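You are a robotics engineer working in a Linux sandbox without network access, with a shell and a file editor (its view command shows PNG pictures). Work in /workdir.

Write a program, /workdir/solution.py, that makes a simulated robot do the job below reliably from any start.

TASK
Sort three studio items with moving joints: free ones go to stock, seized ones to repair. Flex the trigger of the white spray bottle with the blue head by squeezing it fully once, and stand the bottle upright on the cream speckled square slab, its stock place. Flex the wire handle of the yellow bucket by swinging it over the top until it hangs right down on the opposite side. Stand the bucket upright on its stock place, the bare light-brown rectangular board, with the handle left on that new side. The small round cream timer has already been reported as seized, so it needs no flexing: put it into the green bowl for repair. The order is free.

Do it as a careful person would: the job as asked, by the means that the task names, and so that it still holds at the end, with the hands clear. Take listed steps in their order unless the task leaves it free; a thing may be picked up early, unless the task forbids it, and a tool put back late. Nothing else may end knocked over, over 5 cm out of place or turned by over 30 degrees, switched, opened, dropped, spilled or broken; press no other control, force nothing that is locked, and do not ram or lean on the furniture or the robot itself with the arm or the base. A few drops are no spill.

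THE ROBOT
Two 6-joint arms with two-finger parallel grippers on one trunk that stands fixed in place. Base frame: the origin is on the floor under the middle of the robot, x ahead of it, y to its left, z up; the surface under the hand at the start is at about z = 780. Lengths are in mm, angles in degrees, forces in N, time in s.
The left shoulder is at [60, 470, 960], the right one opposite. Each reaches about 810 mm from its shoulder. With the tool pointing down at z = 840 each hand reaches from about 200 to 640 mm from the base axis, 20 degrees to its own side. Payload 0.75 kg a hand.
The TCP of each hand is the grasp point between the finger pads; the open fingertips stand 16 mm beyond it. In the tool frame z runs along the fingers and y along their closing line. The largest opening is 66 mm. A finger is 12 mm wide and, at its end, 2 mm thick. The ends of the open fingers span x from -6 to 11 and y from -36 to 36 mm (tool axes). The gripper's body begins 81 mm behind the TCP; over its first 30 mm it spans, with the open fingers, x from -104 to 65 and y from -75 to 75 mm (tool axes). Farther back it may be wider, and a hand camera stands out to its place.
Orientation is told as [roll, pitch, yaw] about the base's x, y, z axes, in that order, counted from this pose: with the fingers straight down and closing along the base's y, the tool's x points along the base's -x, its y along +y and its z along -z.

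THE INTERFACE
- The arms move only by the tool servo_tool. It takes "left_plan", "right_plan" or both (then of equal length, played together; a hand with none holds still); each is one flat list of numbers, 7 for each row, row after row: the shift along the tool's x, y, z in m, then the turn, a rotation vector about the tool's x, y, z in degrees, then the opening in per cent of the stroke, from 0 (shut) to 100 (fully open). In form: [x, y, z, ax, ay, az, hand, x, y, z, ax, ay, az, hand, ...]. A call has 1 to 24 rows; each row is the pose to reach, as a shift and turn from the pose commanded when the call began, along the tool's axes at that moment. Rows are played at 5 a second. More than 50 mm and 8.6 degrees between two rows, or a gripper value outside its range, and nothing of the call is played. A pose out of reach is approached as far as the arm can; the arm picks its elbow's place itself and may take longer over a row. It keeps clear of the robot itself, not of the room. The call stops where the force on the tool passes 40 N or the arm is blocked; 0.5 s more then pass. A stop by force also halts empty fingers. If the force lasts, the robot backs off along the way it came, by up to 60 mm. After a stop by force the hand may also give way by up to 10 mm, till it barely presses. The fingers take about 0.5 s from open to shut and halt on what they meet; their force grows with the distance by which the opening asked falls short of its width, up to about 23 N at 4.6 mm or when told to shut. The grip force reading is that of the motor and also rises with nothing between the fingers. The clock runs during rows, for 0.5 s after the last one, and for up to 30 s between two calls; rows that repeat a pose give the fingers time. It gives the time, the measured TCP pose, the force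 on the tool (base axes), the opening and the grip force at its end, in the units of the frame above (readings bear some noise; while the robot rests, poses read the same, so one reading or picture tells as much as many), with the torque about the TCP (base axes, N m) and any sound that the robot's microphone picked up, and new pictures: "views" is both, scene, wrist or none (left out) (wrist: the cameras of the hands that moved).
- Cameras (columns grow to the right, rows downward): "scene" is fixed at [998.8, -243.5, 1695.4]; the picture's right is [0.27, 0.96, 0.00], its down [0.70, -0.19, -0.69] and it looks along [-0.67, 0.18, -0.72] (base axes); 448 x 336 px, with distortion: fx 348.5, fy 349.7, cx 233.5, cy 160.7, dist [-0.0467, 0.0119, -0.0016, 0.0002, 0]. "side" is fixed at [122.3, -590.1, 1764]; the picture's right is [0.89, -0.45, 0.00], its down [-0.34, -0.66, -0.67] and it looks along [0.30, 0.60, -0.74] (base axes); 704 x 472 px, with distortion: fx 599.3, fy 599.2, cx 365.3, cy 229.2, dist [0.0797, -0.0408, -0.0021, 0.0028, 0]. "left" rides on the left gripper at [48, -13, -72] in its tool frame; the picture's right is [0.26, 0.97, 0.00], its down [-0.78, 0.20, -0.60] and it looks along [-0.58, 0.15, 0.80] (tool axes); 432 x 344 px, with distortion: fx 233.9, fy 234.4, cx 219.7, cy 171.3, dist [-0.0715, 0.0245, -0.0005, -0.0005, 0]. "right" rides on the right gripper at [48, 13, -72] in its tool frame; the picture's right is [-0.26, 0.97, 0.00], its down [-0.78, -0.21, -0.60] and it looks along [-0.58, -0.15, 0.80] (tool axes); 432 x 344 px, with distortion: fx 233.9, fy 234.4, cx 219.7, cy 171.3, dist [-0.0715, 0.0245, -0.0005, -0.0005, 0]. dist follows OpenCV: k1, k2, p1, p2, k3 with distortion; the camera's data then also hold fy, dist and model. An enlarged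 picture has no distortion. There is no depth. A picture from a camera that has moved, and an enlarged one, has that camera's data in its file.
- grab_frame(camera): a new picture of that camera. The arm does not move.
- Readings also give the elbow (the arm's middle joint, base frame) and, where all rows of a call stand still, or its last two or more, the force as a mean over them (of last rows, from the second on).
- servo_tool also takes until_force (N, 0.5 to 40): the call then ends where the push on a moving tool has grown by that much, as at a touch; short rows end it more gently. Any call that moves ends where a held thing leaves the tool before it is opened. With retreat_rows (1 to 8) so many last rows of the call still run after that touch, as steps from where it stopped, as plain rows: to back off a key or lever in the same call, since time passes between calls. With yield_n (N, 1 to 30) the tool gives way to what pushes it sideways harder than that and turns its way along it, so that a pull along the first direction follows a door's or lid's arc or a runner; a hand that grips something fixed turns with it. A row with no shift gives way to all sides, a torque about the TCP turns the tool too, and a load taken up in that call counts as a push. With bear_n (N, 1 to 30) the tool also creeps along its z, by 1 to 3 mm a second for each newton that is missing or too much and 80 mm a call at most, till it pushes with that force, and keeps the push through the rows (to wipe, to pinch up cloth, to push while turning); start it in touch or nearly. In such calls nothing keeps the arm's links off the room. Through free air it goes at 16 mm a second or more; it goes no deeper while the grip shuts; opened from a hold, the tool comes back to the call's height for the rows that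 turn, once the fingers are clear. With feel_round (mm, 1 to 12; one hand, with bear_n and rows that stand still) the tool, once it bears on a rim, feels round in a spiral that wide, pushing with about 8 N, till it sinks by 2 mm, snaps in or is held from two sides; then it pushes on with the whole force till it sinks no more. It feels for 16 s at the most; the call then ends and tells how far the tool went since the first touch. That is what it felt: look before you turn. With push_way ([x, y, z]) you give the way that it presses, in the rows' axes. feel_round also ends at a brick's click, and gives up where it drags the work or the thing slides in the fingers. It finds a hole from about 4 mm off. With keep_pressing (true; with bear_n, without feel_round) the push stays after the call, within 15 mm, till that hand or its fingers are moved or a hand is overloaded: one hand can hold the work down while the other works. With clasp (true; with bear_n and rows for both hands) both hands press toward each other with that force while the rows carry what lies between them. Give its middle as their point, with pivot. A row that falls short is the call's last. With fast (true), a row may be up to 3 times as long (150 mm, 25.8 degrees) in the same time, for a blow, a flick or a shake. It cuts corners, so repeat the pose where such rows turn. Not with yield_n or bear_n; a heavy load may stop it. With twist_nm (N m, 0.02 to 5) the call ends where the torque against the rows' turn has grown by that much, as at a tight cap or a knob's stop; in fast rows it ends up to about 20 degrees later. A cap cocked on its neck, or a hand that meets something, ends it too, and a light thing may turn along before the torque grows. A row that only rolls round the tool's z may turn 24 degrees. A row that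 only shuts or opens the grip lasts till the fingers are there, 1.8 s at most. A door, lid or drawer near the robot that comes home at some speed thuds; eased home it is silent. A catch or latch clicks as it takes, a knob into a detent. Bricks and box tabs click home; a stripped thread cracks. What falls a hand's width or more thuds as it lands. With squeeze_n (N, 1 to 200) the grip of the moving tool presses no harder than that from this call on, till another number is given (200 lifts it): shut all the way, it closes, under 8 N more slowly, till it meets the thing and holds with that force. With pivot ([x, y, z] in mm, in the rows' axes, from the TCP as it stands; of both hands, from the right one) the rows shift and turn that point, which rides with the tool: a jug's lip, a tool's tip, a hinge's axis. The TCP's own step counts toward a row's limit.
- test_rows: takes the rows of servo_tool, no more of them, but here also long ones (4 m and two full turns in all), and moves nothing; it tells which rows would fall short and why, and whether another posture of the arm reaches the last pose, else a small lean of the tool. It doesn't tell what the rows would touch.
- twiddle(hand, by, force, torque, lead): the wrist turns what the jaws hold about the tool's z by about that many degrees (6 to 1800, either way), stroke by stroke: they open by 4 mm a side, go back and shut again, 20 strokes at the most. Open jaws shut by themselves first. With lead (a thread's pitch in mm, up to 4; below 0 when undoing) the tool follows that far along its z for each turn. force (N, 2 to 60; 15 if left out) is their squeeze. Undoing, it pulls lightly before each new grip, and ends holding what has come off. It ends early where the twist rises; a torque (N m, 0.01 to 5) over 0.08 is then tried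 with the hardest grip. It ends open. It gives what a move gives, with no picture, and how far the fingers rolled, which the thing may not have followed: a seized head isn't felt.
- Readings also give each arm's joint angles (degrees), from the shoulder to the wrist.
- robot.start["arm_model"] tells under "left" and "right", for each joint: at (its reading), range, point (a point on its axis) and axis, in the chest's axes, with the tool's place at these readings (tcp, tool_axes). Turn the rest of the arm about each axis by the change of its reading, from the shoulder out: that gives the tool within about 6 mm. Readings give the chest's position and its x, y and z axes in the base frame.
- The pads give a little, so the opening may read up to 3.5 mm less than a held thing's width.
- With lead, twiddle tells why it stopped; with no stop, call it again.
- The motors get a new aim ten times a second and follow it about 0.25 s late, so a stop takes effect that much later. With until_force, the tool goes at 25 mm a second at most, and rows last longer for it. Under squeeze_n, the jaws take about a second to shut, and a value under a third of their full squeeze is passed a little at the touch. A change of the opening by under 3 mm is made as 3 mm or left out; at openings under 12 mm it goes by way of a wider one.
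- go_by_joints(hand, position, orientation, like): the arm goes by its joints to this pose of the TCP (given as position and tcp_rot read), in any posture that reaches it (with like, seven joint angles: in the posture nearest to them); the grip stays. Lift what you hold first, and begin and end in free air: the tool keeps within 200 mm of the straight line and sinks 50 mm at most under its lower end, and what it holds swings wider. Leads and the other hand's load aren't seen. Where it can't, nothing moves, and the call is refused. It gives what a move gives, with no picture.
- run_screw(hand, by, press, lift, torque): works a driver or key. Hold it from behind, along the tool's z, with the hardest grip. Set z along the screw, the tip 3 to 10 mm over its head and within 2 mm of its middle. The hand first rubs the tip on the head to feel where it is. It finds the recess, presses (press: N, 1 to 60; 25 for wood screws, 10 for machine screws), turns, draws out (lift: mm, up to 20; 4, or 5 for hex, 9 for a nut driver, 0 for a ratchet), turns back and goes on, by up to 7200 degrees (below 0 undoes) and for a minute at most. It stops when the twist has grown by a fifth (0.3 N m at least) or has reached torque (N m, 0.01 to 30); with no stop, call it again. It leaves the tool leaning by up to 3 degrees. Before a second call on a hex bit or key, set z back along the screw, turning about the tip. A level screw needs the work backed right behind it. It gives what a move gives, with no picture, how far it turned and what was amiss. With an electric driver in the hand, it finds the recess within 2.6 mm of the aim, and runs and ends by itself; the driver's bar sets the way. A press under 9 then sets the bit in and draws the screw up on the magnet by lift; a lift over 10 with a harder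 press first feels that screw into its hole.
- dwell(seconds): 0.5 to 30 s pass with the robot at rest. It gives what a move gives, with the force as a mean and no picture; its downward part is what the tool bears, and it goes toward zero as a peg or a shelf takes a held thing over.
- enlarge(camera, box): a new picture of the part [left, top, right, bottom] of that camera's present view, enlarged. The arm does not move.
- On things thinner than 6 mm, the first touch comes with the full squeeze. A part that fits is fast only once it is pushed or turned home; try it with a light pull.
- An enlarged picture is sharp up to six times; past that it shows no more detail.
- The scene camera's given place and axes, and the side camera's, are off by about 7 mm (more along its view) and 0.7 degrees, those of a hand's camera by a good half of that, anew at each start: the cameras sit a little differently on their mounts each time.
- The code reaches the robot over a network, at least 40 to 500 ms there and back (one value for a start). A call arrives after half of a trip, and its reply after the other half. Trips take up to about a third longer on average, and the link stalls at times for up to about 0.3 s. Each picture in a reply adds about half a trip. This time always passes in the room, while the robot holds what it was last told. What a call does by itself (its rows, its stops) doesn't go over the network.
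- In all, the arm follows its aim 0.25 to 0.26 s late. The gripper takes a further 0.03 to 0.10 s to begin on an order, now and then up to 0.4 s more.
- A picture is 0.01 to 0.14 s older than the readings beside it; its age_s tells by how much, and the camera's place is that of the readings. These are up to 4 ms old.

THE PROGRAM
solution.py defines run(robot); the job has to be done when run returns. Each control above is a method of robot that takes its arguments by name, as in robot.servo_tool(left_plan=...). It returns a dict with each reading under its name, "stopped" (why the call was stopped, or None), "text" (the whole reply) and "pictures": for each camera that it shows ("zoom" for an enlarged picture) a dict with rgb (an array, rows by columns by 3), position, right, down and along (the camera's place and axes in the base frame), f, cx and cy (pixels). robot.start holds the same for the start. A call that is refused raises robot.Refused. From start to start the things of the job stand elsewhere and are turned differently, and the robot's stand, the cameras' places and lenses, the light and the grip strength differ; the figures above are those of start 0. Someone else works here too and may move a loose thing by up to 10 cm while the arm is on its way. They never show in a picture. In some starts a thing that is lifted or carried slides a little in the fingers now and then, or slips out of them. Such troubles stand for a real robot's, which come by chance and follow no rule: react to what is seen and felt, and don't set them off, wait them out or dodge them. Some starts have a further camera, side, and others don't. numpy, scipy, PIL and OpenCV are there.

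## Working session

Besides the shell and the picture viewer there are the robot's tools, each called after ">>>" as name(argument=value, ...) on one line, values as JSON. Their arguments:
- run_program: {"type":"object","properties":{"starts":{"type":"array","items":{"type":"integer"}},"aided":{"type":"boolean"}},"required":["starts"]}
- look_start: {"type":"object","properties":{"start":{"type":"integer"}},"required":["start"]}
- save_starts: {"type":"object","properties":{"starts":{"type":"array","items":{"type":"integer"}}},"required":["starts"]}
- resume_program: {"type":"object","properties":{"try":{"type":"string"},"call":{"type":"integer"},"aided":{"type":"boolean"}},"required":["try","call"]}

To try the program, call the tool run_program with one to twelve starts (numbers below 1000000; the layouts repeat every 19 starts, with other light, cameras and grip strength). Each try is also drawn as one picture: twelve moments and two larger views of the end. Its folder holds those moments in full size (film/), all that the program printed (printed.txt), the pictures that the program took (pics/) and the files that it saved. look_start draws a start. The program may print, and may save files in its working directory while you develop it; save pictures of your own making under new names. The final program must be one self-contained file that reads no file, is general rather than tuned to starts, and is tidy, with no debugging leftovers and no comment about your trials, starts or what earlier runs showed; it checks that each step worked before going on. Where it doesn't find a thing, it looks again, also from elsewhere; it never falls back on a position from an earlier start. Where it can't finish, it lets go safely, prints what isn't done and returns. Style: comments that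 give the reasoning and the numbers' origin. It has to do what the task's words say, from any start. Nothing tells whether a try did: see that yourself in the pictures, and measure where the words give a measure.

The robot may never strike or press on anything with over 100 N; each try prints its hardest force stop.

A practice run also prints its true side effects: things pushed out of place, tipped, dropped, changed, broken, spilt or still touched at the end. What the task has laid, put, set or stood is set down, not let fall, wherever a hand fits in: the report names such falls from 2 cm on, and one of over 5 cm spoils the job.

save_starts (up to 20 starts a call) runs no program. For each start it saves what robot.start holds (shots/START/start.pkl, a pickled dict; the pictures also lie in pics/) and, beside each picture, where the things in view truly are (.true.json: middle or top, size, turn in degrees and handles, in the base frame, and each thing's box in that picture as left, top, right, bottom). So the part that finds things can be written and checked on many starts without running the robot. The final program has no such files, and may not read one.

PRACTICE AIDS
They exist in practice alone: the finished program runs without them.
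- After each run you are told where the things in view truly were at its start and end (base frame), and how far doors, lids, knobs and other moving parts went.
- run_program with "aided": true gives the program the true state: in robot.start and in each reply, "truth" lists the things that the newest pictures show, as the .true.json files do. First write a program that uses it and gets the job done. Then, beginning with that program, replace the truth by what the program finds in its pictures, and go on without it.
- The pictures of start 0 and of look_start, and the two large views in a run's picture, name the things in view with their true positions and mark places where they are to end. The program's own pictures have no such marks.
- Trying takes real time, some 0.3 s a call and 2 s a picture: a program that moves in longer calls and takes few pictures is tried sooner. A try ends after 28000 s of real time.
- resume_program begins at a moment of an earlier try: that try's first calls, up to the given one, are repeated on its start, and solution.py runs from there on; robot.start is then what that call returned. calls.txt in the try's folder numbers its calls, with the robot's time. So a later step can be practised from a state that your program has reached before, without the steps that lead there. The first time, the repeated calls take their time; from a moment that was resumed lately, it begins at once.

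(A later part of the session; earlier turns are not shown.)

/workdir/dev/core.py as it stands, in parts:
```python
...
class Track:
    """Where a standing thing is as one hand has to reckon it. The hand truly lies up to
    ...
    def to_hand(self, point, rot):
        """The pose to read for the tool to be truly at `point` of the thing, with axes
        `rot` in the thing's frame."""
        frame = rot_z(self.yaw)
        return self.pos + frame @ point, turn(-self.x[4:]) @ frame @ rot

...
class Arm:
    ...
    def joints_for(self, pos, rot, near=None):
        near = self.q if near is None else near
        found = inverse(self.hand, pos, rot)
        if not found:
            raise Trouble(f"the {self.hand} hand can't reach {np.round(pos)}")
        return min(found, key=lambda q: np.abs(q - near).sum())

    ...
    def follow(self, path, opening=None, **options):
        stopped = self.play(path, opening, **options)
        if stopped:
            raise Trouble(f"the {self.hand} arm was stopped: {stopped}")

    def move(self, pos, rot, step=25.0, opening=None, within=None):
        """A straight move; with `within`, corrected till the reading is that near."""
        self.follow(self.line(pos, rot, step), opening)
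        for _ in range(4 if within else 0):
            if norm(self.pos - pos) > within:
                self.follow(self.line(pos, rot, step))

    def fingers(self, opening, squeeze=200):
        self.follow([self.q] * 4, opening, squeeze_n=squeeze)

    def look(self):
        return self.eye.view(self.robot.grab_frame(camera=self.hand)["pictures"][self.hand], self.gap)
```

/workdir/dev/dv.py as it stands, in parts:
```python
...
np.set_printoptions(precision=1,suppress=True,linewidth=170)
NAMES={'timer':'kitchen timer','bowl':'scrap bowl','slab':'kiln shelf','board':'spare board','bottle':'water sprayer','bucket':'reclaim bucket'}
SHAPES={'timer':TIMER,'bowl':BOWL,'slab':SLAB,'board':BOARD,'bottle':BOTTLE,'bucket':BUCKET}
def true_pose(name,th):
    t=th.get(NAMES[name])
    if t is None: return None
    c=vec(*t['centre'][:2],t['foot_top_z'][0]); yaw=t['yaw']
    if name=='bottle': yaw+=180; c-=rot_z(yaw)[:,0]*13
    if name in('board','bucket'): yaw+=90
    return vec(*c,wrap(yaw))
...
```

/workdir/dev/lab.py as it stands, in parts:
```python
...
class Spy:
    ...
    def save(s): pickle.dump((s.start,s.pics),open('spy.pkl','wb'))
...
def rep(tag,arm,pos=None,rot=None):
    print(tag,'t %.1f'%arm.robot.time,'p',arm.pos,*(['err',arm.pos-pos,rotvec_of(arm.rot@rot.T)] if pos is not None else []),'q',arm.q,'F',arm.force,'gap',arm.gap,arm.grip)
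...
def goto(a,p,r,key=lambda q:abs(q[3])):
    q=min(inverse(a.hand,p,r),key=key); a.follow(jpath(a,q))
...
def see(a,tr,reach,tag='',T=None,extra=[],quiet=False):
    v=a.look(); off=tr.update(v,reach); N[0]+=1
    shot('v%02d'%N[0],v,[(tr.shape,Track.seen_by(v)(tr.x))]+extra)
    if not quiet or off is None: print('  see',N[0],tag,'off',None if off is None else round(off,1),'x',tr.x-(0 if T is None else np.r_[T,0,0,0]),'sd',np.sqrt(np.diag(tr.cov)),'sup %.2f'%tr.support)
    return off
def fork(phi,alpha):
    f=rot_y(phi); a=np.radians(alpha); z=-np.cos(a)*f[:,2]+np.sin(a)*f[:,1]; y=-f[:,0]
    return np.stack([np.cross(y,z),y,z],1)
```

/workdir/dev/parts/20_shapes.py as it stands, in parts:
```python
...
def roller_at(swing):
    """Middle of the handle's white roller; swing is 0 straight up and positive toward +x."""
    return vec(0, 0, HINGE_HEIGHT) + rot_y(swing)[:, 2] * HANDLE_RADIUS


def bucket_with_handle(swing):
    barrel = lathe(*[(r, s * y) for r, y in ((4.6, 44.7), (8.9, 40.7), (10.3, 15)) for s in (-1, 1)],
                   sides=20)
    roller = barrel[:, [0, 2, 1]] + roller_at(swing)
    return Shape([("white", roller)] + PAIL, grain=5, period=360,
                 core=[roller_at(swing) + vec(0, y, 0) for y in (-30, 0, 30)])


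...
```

View /workdir/dev/m.png

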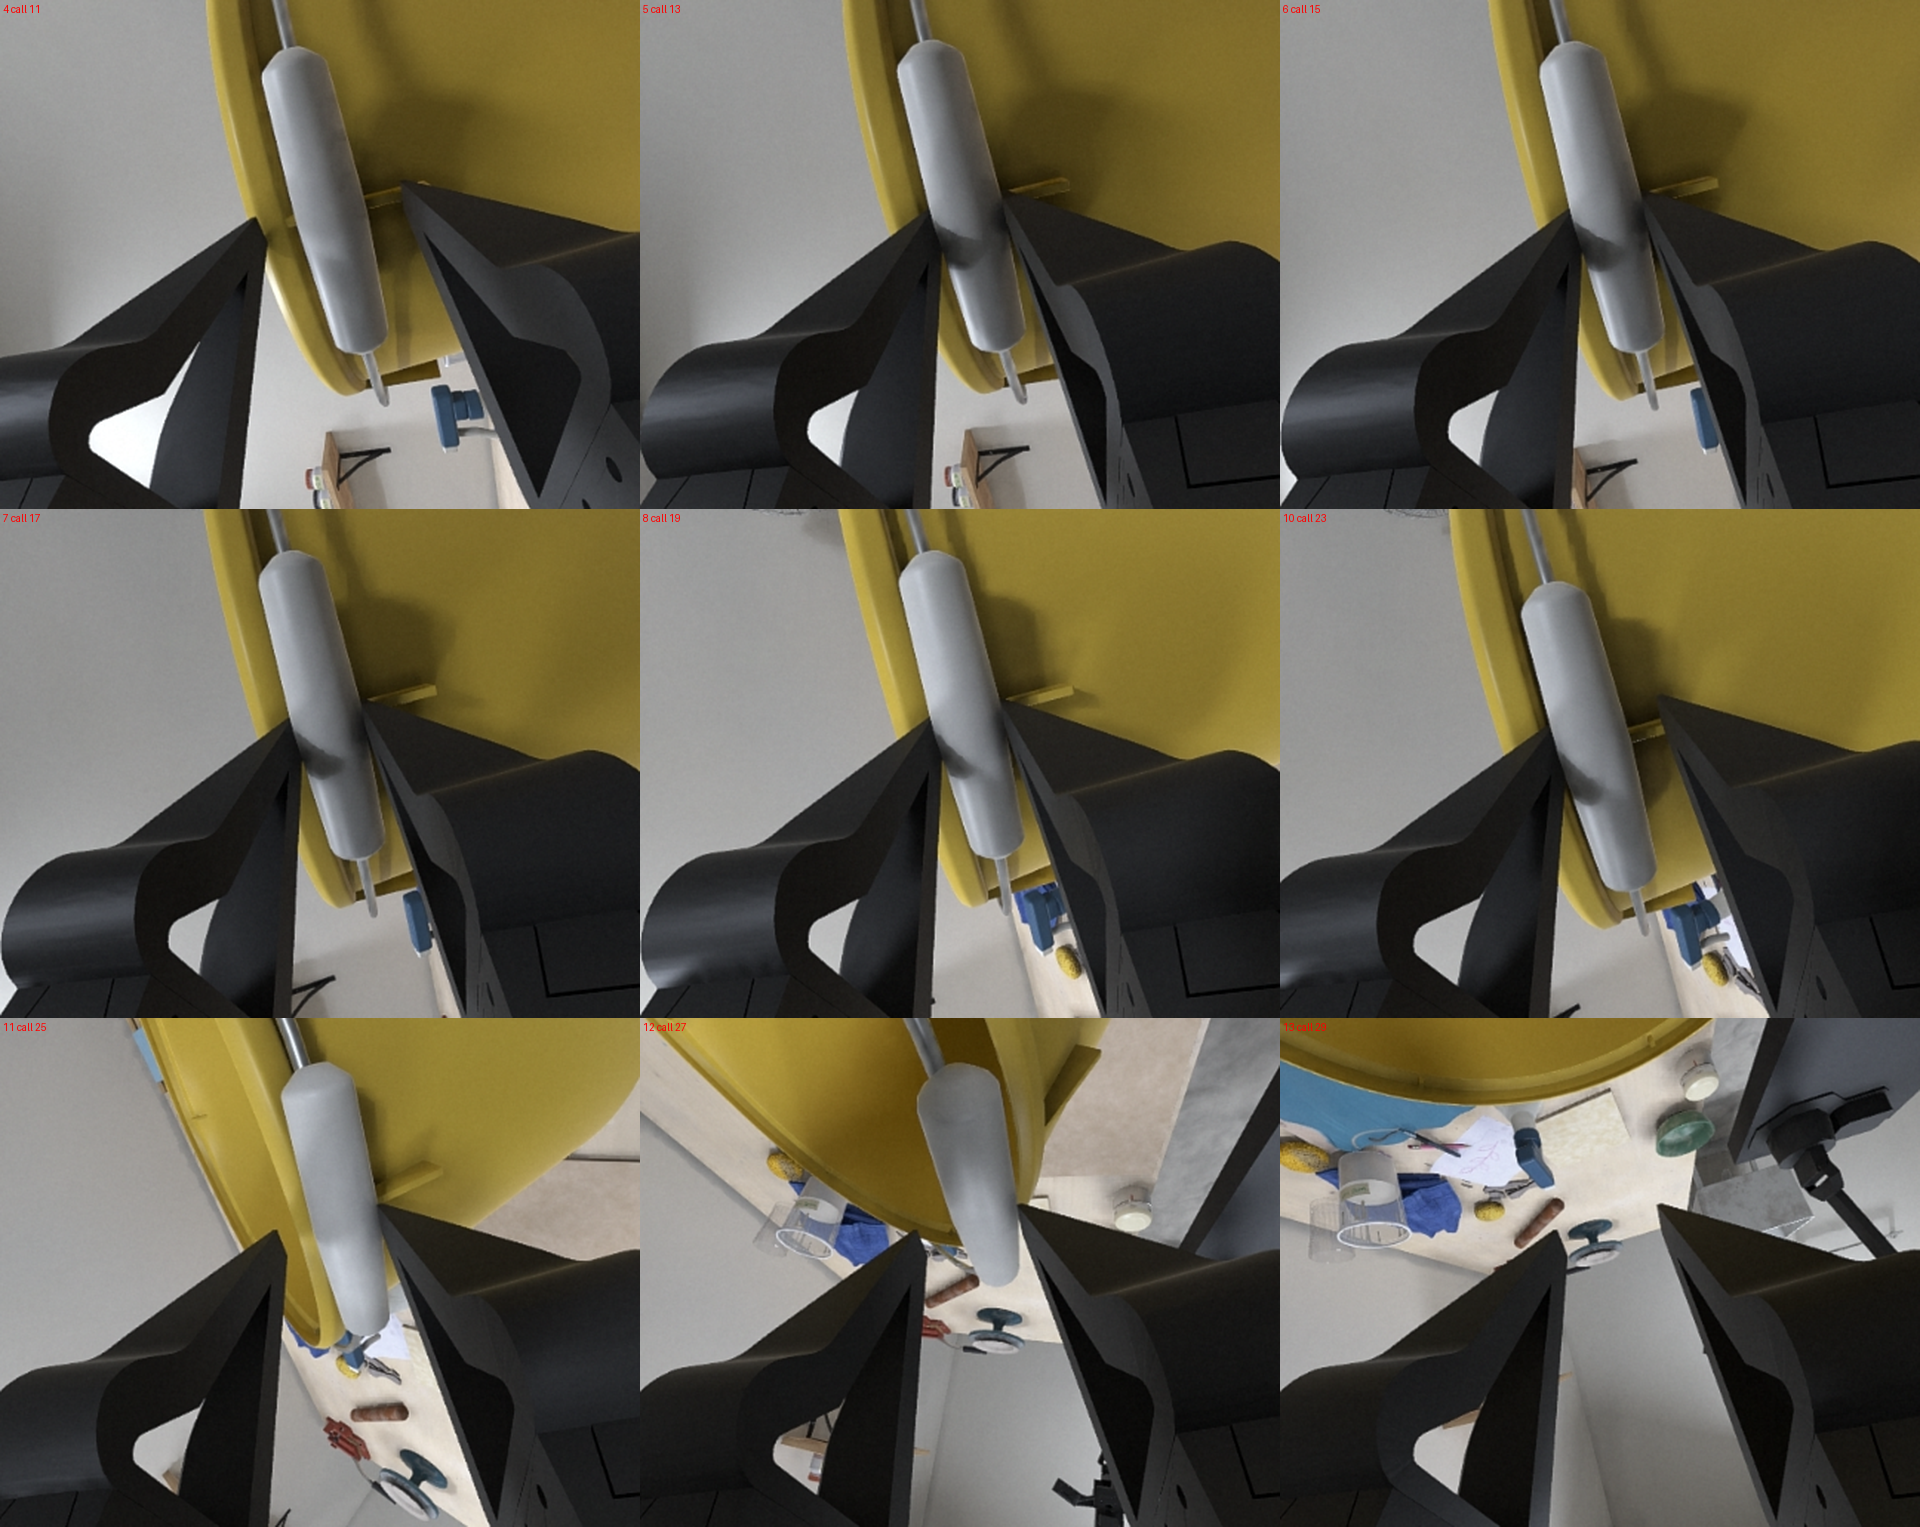

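```bash
cd /workdir/dev; cat > ../solution.py <<'E'
import sys; sys.path.insert(0,'/workdir/dev')
from lab import *
def run(robot):
    R=Spy(robot)
    def tell():
        b=R.th['reclaim bucket']; print('     swing',-R.th['reclaim bucket handle']['now'],b['centre'],b['yaw'],b['tilt'],'F',a.force,'gap',a.gap,a.grip,'q',a.q)
    def pose(sw,phi,al,deep,y=0,up=0):
        r=fork(phi,al); return tr.to_hand(roller_at(sw)+[0,y,0]-up*r[:,1]+r[:,2]*(deep-16)-4.15*r[:,0],r)
    def arc(items,**kw):
        path=[a.q]
        for it in items: path.append(a.joints_for(*pose(*it),path[-1]))
        a.follow(path[1:],**kw)
    try:
        a=Arm(R,'right'); T=true_pose('bucket',R.th)
        tr=Track(bucket_with_handle(-93),T); G=roller_at(-93)
        goto(a,*tr.to_hand(G+(-120,20,70),fork(-60,-20))); see(a,tr,40,T=T)
        for d in (-60,-25,-14):
            a.move(*pose(-93,-90,-15,d,28,15),within=1.5); see(a,tr,15,T=T)
        a.move(*pose(-93,-90,-15,0,28,15),step=6,within=1.2); see(a,tr,8,T=T); tell()
        for s0,s1 in ((-93,-88),(-88,-82),(-82,-72)):
            arc([(s,-90,-15,0,28,23) for s in np.linspace(s0,s1,5)[1:]]); a.look(); tell()
        a.move(*pose(-68,-80,-15,22,15,23),step=6); a.look(); tell()
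        a.move(*pose(-60,-65,-15,22,0,5),step=6,opening=30); a.look(); tell()
        al=lambda s:-15+(s+60)*60/60
        for s0,s1 in ((-60,-40),(-40,-20),(-20,0)):
            arc([(s,s,al(s),22) for s in np.linspace(s0,s1,8)[1:]]); a.look(); tell()
        a.fingers(66); R.dwell(seconds=2); a.look(); tell()
        a.fingers(30); a.fingers(0); a.look(); tell()
        p=a.pos+[0,0,30]; r=a.rot; a.move(p,r,step=6); rep('up',a,p,r); a.look(); tell()
    finally: R.save()
E
```

```text
(no output)
```

>>> run_program(starts=[0], aided=true)

```text
start 0: the program ran to its end; ended at 53 s after 40 calls; force stops 0; side effects: reclaim bucket/bail is still touched; picture: runs/015_start0/film.png
truly, at the start (base frame, mm): kitchen timer middle [304.0, 220.0, 797.0], turned 9.0 degrees; scrap bowl middle [324.0, 389.0, 806.0], turned 92.0 degrees; reclaim bucket handle middle [347.0, -240.0, 1018.0], turned to 93.0 degrees (shut 93.0, open -93.0); trigger of the water sprayer middle [570.0, 92.0, 939.0], turned to -0.0 degrees (shut 0.0, open 22.0); water sprayer middle [570.0, 63.0, 882.0], turned -90.0 degrees; kiln shelf middle [531.0, 311.0, 785.0], turned -85.0 degrees; reclaim bucket middle [480.0, -240.0, 912.0], turned -90.0 degrees; spare board middle [400.0, 20.0, 783.0], turned -90.0 degrees; dial middle [304.0, 220.0, 828.0], turned to 0.0 degrees (shut 0.0, open 355.0)
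truly, at the end (base frame, mm): kitchen timer middle [304.0, 220.0, 797.0], turned 9.0 degrees; scrap bowl middle [324.0, 389.0, 806.0], turned 92.0 degrees; reclaim bucket handle middle [481.0, -242.0, 1180.0], turned to -0.3 degrees (shut 93.0, open -93.0); trigger of the water sprayer middle [570.0, 92.0, 939.0], turned to -0.0 degrees (shut 0.0, open 22.0); water sprayer middle [570.0, 63.0, 882.0], turned -90.0 degrees; kiln shelf middle [531.0, 311.0, 785.0], turned -85.0 degrees; reclaim bucket middle [483.0, -233.0, 935.0], turned -90.0 degrees; spare board middle [400.0, 20.0, 783.0], turned -90.0 degrees; dial middle [304.0, 220.0, 828.0], turned to 0.0 degrees (shut 0.0, open 355.0)
truly, parts that move: reclaim bucket handle turns from 93 (shut) to -93 (open) degrees: 93 at the start, -0.3 to 93 on the way, -0.3 at the end; trigger of the water sprayer turns from 0 (shut) to 22 (open) degrees: -0 at the start, -0 to -0 on the way, -0 at the end; dial turns from 0 (shut) to 355 (open) degrees: 0 at the start, 0 to 0 on the way, 0 at the end
  see 1  off 10.6 x [-0.   9.   5.6  0.8  1.4  0.6 -0.9] sd [0.8 8.7 0.5 1.9 0.2 0.1 1.9] sup 0.87
  see 2  off 3.8 x [-1.7 11.8  3.6  1.   1.9  0.6 -0.5] sd [2.2 7.1 1.  1.8 0.4 0.7 1.9] sup 0.62
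  see 3  off 0.2 x [-1.8 11.7  3.5  1.2  2.1  0.7 -0.6] sd [2.  6.6 0.7 2.1 0.4 0.7 2. ] sup 0.62
  see 4  off 0.5 x [-1.3 11.9  3.6  1.2  2.2  0.7 -0.6] sd [1.9 6.3 0.5 2.1 0.3 0.7 2. ] sup 0.61
  see 5  off 0.1 x [-1.3 11.9  3.6  1.2  2.2  0.8 -0.6] sd [1.7 5.8 0.4 2.  0.4 0.7 2. ] sup 0.54
     swing -93.0 [480.0, -240.0, 912.0] -90.0 0 F [ -3.7 -10.2   2.6] gap 66.0 0.0 q [ 78.9  10.7 124.2 -89.4  92.3  42.9]
     swing -89.6 [480.0, -240.0, 912.0] -90.0 0 F [-2.3  1.5 -9.3] gap 66.0 0.0 q [ 78.9   8.1 123.6 -89.4  92.3  39.3]
     swing -82.5 [480.0, -240.0, 912.0] -90.0 0 F [-1.7  2.8 -9.8] gap 66.0 0.0 q [ 78.8   5.9 122.  -89.7  92.   36.1]
     swing -72.4 [480.0, -240.0, 912.0] -90.0 0 F [-1.9  1.5 -8.4] gap 66.0 0.0 q [ 77.5   3.3 119.8 -90.7  91.3  30.9]
     swing -68.8 [480.0, -241.0, 912.0] -90.0 0 F [-1.6  2.7 -8.6] gap 66.0 0.1 q [ 71.8  -2.3 117.7 -84.8  82.3  20.2]
     swing -61.6 [479.0, -241.0, 912.0] -89.0 0 F [-0.1  2.6 -7.5] gap 30.1 0.3 q [ 67.1  -6.  112.4 -69.5  77.    3.6]
     swing -41.3 [479.0, -241.0, 912.0] -89.0 0 F [-8.2 -7.6 -8.2] gap 30.1 0.0 q [ 49.1 -10.7  95.7 -29.1  65.2 -40. ]
     swing -21.4 [479.0, -241.0, 912.0] -89.0 0 F [-12.8  -5.8 -11. ] gap 30.1 0.1 q [ 28.4   0.   75.4  11.9  76.6 -68.3]
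     swing -1.9 [479.0, -241.0, 912.0] -89.0 0 F [-19.   -3.7 -11.9] gap 30.1 0.1 q [ 15.2  18.5  53.1  41.2  94.3 -68.4]
     swing -1.9 [479.0, -241.0, 912.0] -89.0 0 F [-14.2  -4.2  -9.4] gap 66.0 0.1 q [ 15.2  18.5  53.   41.4  94.3 -68.4]
     swing 0.3 [479.0, -241.0, 912.0] -89.0 0 F [-14.2  -4.9  -3.3] gap 18.3 23.3 q [ 15.2  18.6  52.8  41.4  94.4 -68.3]
up t 52.4 p [ 480.6 -221.2 1197.7] err [ 1.5 -1.1 -6.7] [-0.8  0.6 -0.2] q [ 15.2  22.6  41.4  41.5 100.6 -62.9] F [-23.1  -4.3 -19.2] gap 18.3 23.1
     swing 0.3 [483.0, -233.0, 935.0] -90.0 2 F [-23.1  -4.3 -19.2] gap 18.3 23.1 q [ 15.2  22.6  41.4  41.5 100.6 -62.9]
```

```bash
cd /workdir; ls; ls dev dev/parts; wc -l dev/parts/*; cat dev/parts/10_geom.py dev/parts/20_shapes.py
```

```text
dev
pics
runs
shots
solution.py
start0
dev:
__pycache__
build.sh
cam.py
col.py
col2.py
core.py
dv.py
joint.py
kin.py
lab.py
lda.py
m.png
m1.png
m2.png
m_bucket.py
m_fing.py
m_fing2.py
m_timer.py
meas.py
mont.py
parts
probe.py
summ.py
sysid.py
t_eye.py
t_play.py
t_search.py
v_board.py
v_fing.py
v_maps.py
v_raw.py

dev/parts:
10_geom.py
20_shapes.py
30_vision.py
40_track.py
50_arm.py
   98 dev/parts/10_geom.py
   96 dev/parts/20_shapes.py
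  246 dev/parts/30_vision.py
   89 dev/parts/40_track.py
  109 dev/parts/50_arm.py
  638 total
import itertools

import cv2
import numpy as np
from scipy.spatial.transform import Rotation

# ----------------------------------------------------------------------------------------
# Geometry and kinematics (mm, degrees, base frame)
# ----------------------------------------------------------------------------------------

UP = np.array([0.0, 0.0, 1.0])
TOOL_DOWN = np.diag([-1.0, 1.0, -1.0])  # tool axes at roll = pitch = yaw = 0
TABLE_Z = 780.0

# From robot.start["arm_model"]: link lengths, the upper arm's built-in slant and the ranges
# of the six joints that move. The left arm's yaw and roll joints count the other way round.
SHOULDER = {"left": np.array([60.0, 470.0, 960.0]), "right": np.array([60.0, -470.0, 960.0])}
SENSE = {"left": -1.0, "right": 1.0}
UPPER_ARM, FOREARM, WRIST_TO_TCP, SLANT = 305.9, 300.0, 199.8, 11.25
JOINT_MIN = np.array([-175.0, -104.0, 2.0, -175.0, -105.0, -175.0])
JOINT_MAX = np.array([175.0, 70.0, 178.0, 175.0, 126.0, 175.0])


def vec(*values):
    return np.array(values, float)


def norm(v):
    return float(np.linalg.norm(v))


def wrap(angle):
    return (angle + 180.0) % 360.0 - 180.0


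def heading(v):
    return float(np.degrees(np.arctan2(v[1], v[0])))


def rot_y(angle):
    c, s = np.cos(np.radians(angle)), np.sin(np.radians(angle))
    return np.array([[c, 0, s], [0, 1, 0], [-s, 0, c]])


def rot_z(angle):
    c, s = np.cos(np.radians(angle)), np.sin(np.radians(angle))
    return np.array([[c, -s, 0], [s, c, 0], [0, 0, 1]])


def turn(rotvec):
    return cv2.Rodrigues(np.radians(np.asarray(rotvec, float)))[0]


def rotvec_of(rot):
    return Rotation.from_matrix(rot).as_rotvec(degrees=True)


def aim(azimuth, dip, roll=0.0):
    """Tool axes with the fingers pointing along `azimuth`, `dip` below the level. With no
    roll the fingers close sideways and the hand camera is underneath."""
    return rot_z(azimuth) @ rot_y(dip - 90.0) @ TOOL_DOWN @ rot_z(roll)


def forward(hand, q):
    """TCP, tool axes, elbow and wrist for six joint angles."""
    s = SENSE[hand]
    yaw = rot_z(s * q[0])
    elbow = SHOULDER[hand] + (yaw @ rot_y(q[1] + SLANT))[:, 2] * UPPER_ARM
    fore = yaw @ rot_y(q[1] + q[2])
    wrist = elbow + fore[:, 2] * FOREARM
    rot = fore @ rot_z(s * q[3]) @ rot_y(q[4]) @ rot_z(s * q[5])
    return wrist + rot[:, 2] * WRIST_TO_TCP, rot, elbow, wrist


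def inverse(hand, pos, rot, spare=0.0):
    """The elbow-up joint angles (two wrist postures at most) that reach a pose, with
    `spare` degrees left to every joint's stop and to the straight elbow."""
    s = SENSE[hand]
    w = pos - rot[:, 2] * WRIST_TO_TCP - SHOULDER[hand]
    cos_bend = (w @ w - UPPER_ARM**2 - FOREARM**2) / (2 * UPPER_ARM * FOREARM)
    if abs(cos_bend) >= np.cos(np.radians(3 * spare)):
        return []
    bend = np.arccos(cos_bend)
    lean = np.arctan2(np.hypot(w[0], w[1]), w[2]) - np.arctan2(
        FOREARM * np.sin(bend), UPPER_ARM + FOREARM * cos_bend)
    lean, bend = np.degrees([lean, bend])
    m = (rot_z(heading(w)) @ rot_y(lean + bend)).T @ rot
    found = []
    for k in (1.0, -1.0):
        roll, pitch, spin = np.degrees([np.arctan2(k * m[1, 2], k * m[0, 2]),
                                        k * np.arccos(np.clip(m[2, 2], -1, 1)),
                                        np.arctan2(k * m[2, 1], -k * m[2, 0])])
        q = vec(s * heading(w), lean - SLANT, bend + SLANT, s * roll, pitch, s * spin)
        if np.all(q >= JOINT_MIN + spare) and np.all(q <= JOINT_MAX - spare):
            found.append(q)
    return found


# ----------------------------------------------------------------------------------------
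# Shapes of the things, measured by fitting outlines to enlarged pictures. Each has its
# origin under its middle; the bottle's nozzle and the handle's swing are along its x.
# ----------------------------------------------------------------------------------------


def lathe(*profile, sides=48):
    """Corners of a turned body, from (radius, height) pairs."""
    a = np.arange(sides) * 2 * np.pi / sides
    return np.concatenate([np.stack([r * np.cos(a), r * np.sin(a), 0 * a + z], 1)
                           for r, z in profile])


def block(low, high, bevel):
    """Corners of a box with rounded edges."""
    ways = np.array([d for d in itertools.product((-1.0, 0.0, 1.0), repeat=3) if any(d)])
    ways /= np.linalg.norm(ways, axis=1)[:, None]
    corners = np.array(list(itertools.product(*zip(vec(*low) + bevel, vec(*high) - bevel))))
    return (corners[:, None] + bevel * ways).reshape(-1, 3)


def rod(start, end, radius):
    """Corners of a round rod that lies in the x-z plane."""
    d = vec(*end) - vec(*start)
    body = lathe((radius, 0), (radius, norm(d)), sides=16)
    return body @ rot_y(np.degrees(np.arctan2(d[0], d[2]))).T + start


def sheet(half_x, half_y, z):
    return np.array([(i * half_x, j * half_y, z) for i in (-1, 1) for j in (-1, 1)], float)


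class Shape:
    """Convex parts, each with the name of its colour ("plain": any edge will do).
    grain: the step in mm at which it is searched for. period: the turn after which it looks
    the same (0 for round things). core: points that show the first part's colour."""

    def __init__(self, parts, grain, period=0, core=()):
        self.parts, self.grain, self.period = parts, grain, period
        self.core = np.array(core, float)


TIMER_RADIUS, TIMER_HEIGHT = 31.0, 59.5
TIMER = Shape([("cream", lathe((31, 46), (31, 51.7), (29.5, 54.7), (26, TIMER_HEIGHT))),
               ("plain", lathe((28, 0), (31, 3), (31, 48)))],
              grain=5, core=lathe((0, 59), (18, 59), sides=6))

BOWL_RADIUS, BOWL_HEIGHT, BOWL_FLOOR = 65.0, 50.5, 9.0
BOWL = Shape([("green", lathe((30, 0), (50, 14), (58.8, 28), (64.6, BOWL_HEIGHT)))],
             grain=8, core=lathe((20, 45), (45, 45), sides=6))

SLAB_TOP, BOARD_TOP = 10.0, 7.0
SLAB = Shape([("cream", sheet(90, 90, SLAB_TOP))], grain=8, period=90,
             core=lathe((30, SLAB_TOP), (70, SLAB_TOP), sides=8))
BOARD = Shape([("brown", sheet(120, 140, BOARD_TOP))], grain=8, period=180,
              core=lathe((30, BOARD_TOP), (65, BOARD_TOP), (100, BOARD_TOP), sides=12))

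TRIGGER_PIVOT, TRIGGER_STROKE = vec(38, 0, 186), 22.0
HEAD = [("blue", block((-27.4, -10.3, 183), (50.0, 10.3, 204), 3)),
        ("blue", block((-15.6, -9.6, 167.7), (11.7, 9.6, 187), 2)),
        ("blue", lathe((15.7, 153.5), (15.7, 167.7), sides=24))]
FLASK = [("plain", block((46, -7.8, 186.7), (59.8, 7.8, 202.3), 1.5)),
         ("plain", lathe((13.9, 130.5), (13.9, 155), sides=24)),
         ("plain", lathe((30, 0), (34, 5), (34, 94), (31, 102), (14.9, 130.5), sides=32))]
TRIGGER = [rod((37.7, 0, 186), (39.9, 0, 160.8), 4.85), rod((39.9, 0, 160.8), (49.9, 0, 138.5), 4.85)]
BOTTLE = Shape(HEAD + FLASK + [("plain", part) for part in TRIGGER], grain=4, period=360,
               core=[(x, 0, 194) for x in (-18, 0, 20, 40)])

BUCKET_RADIUS, BUCKET_HEIGHT = 138.6, 265.0
HINGE_HEIGHT, HANDLE_RADIUS, HANDLE_STOP = 245.0, 146.3, 93.0
PAIL = [("yellow", lathe((100.5, 0), (103.8, 4), (133.1, 255), sides=96)),
        ("yellow", lathe((BUCKET_RADIUS, 248), (BUCKET_RADIUS, 263), (137, BUCKET_HEIGHT), sides=96))]
BUCKET = Shape(PAIL, grain=14, core=lathe((40, 250), (100, 250), sides=8))


def roller_at(swing):
    """Middle of the handle's white roller; swing is 0 straight up and positive toward +x."""
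    return vec(0, 0, HINGE_HEIGHT) + rot_y(swing)[:, 2] * HANDLE_RADIUS


def bucket_with_handle(swing):
    barrel = lathe(*[(r, s * y) for r, y in ((4.6, 44.7), (8.9, 40.7), (10.3, 15)) for s in (-1, 1)],
                   sides=20)
    roller = barrel[:, [0, 2, 1]] + roller_at(swing)
    return Shape([("white", roller)] + PAIL, grain=5, period=360,
                 core=[roller_at(swing) + vec(0, y, 0) for y in (-30, 0, 30)])


def finger_shape(gap):
    """Both fingers, in the tool frame, as far back as the hand camera sees them."""
    tip = list(itertools.product((-0.6, 8.9), (0.0, 2.85), (16.0,)))
    root = list(itertools.product((-24.2, 22.7), (6.4, 29.8), (-50.0,)))
    return Shape([("dark", (np.array(tip + root) + vec(0, gap / 2, 0)) * vec(1, side, 1))
                  for side in (-1, 1)], grain=1.5, core=[(4, s * (gap / 2 + 3), 5) for s in (-1, 1)])
```

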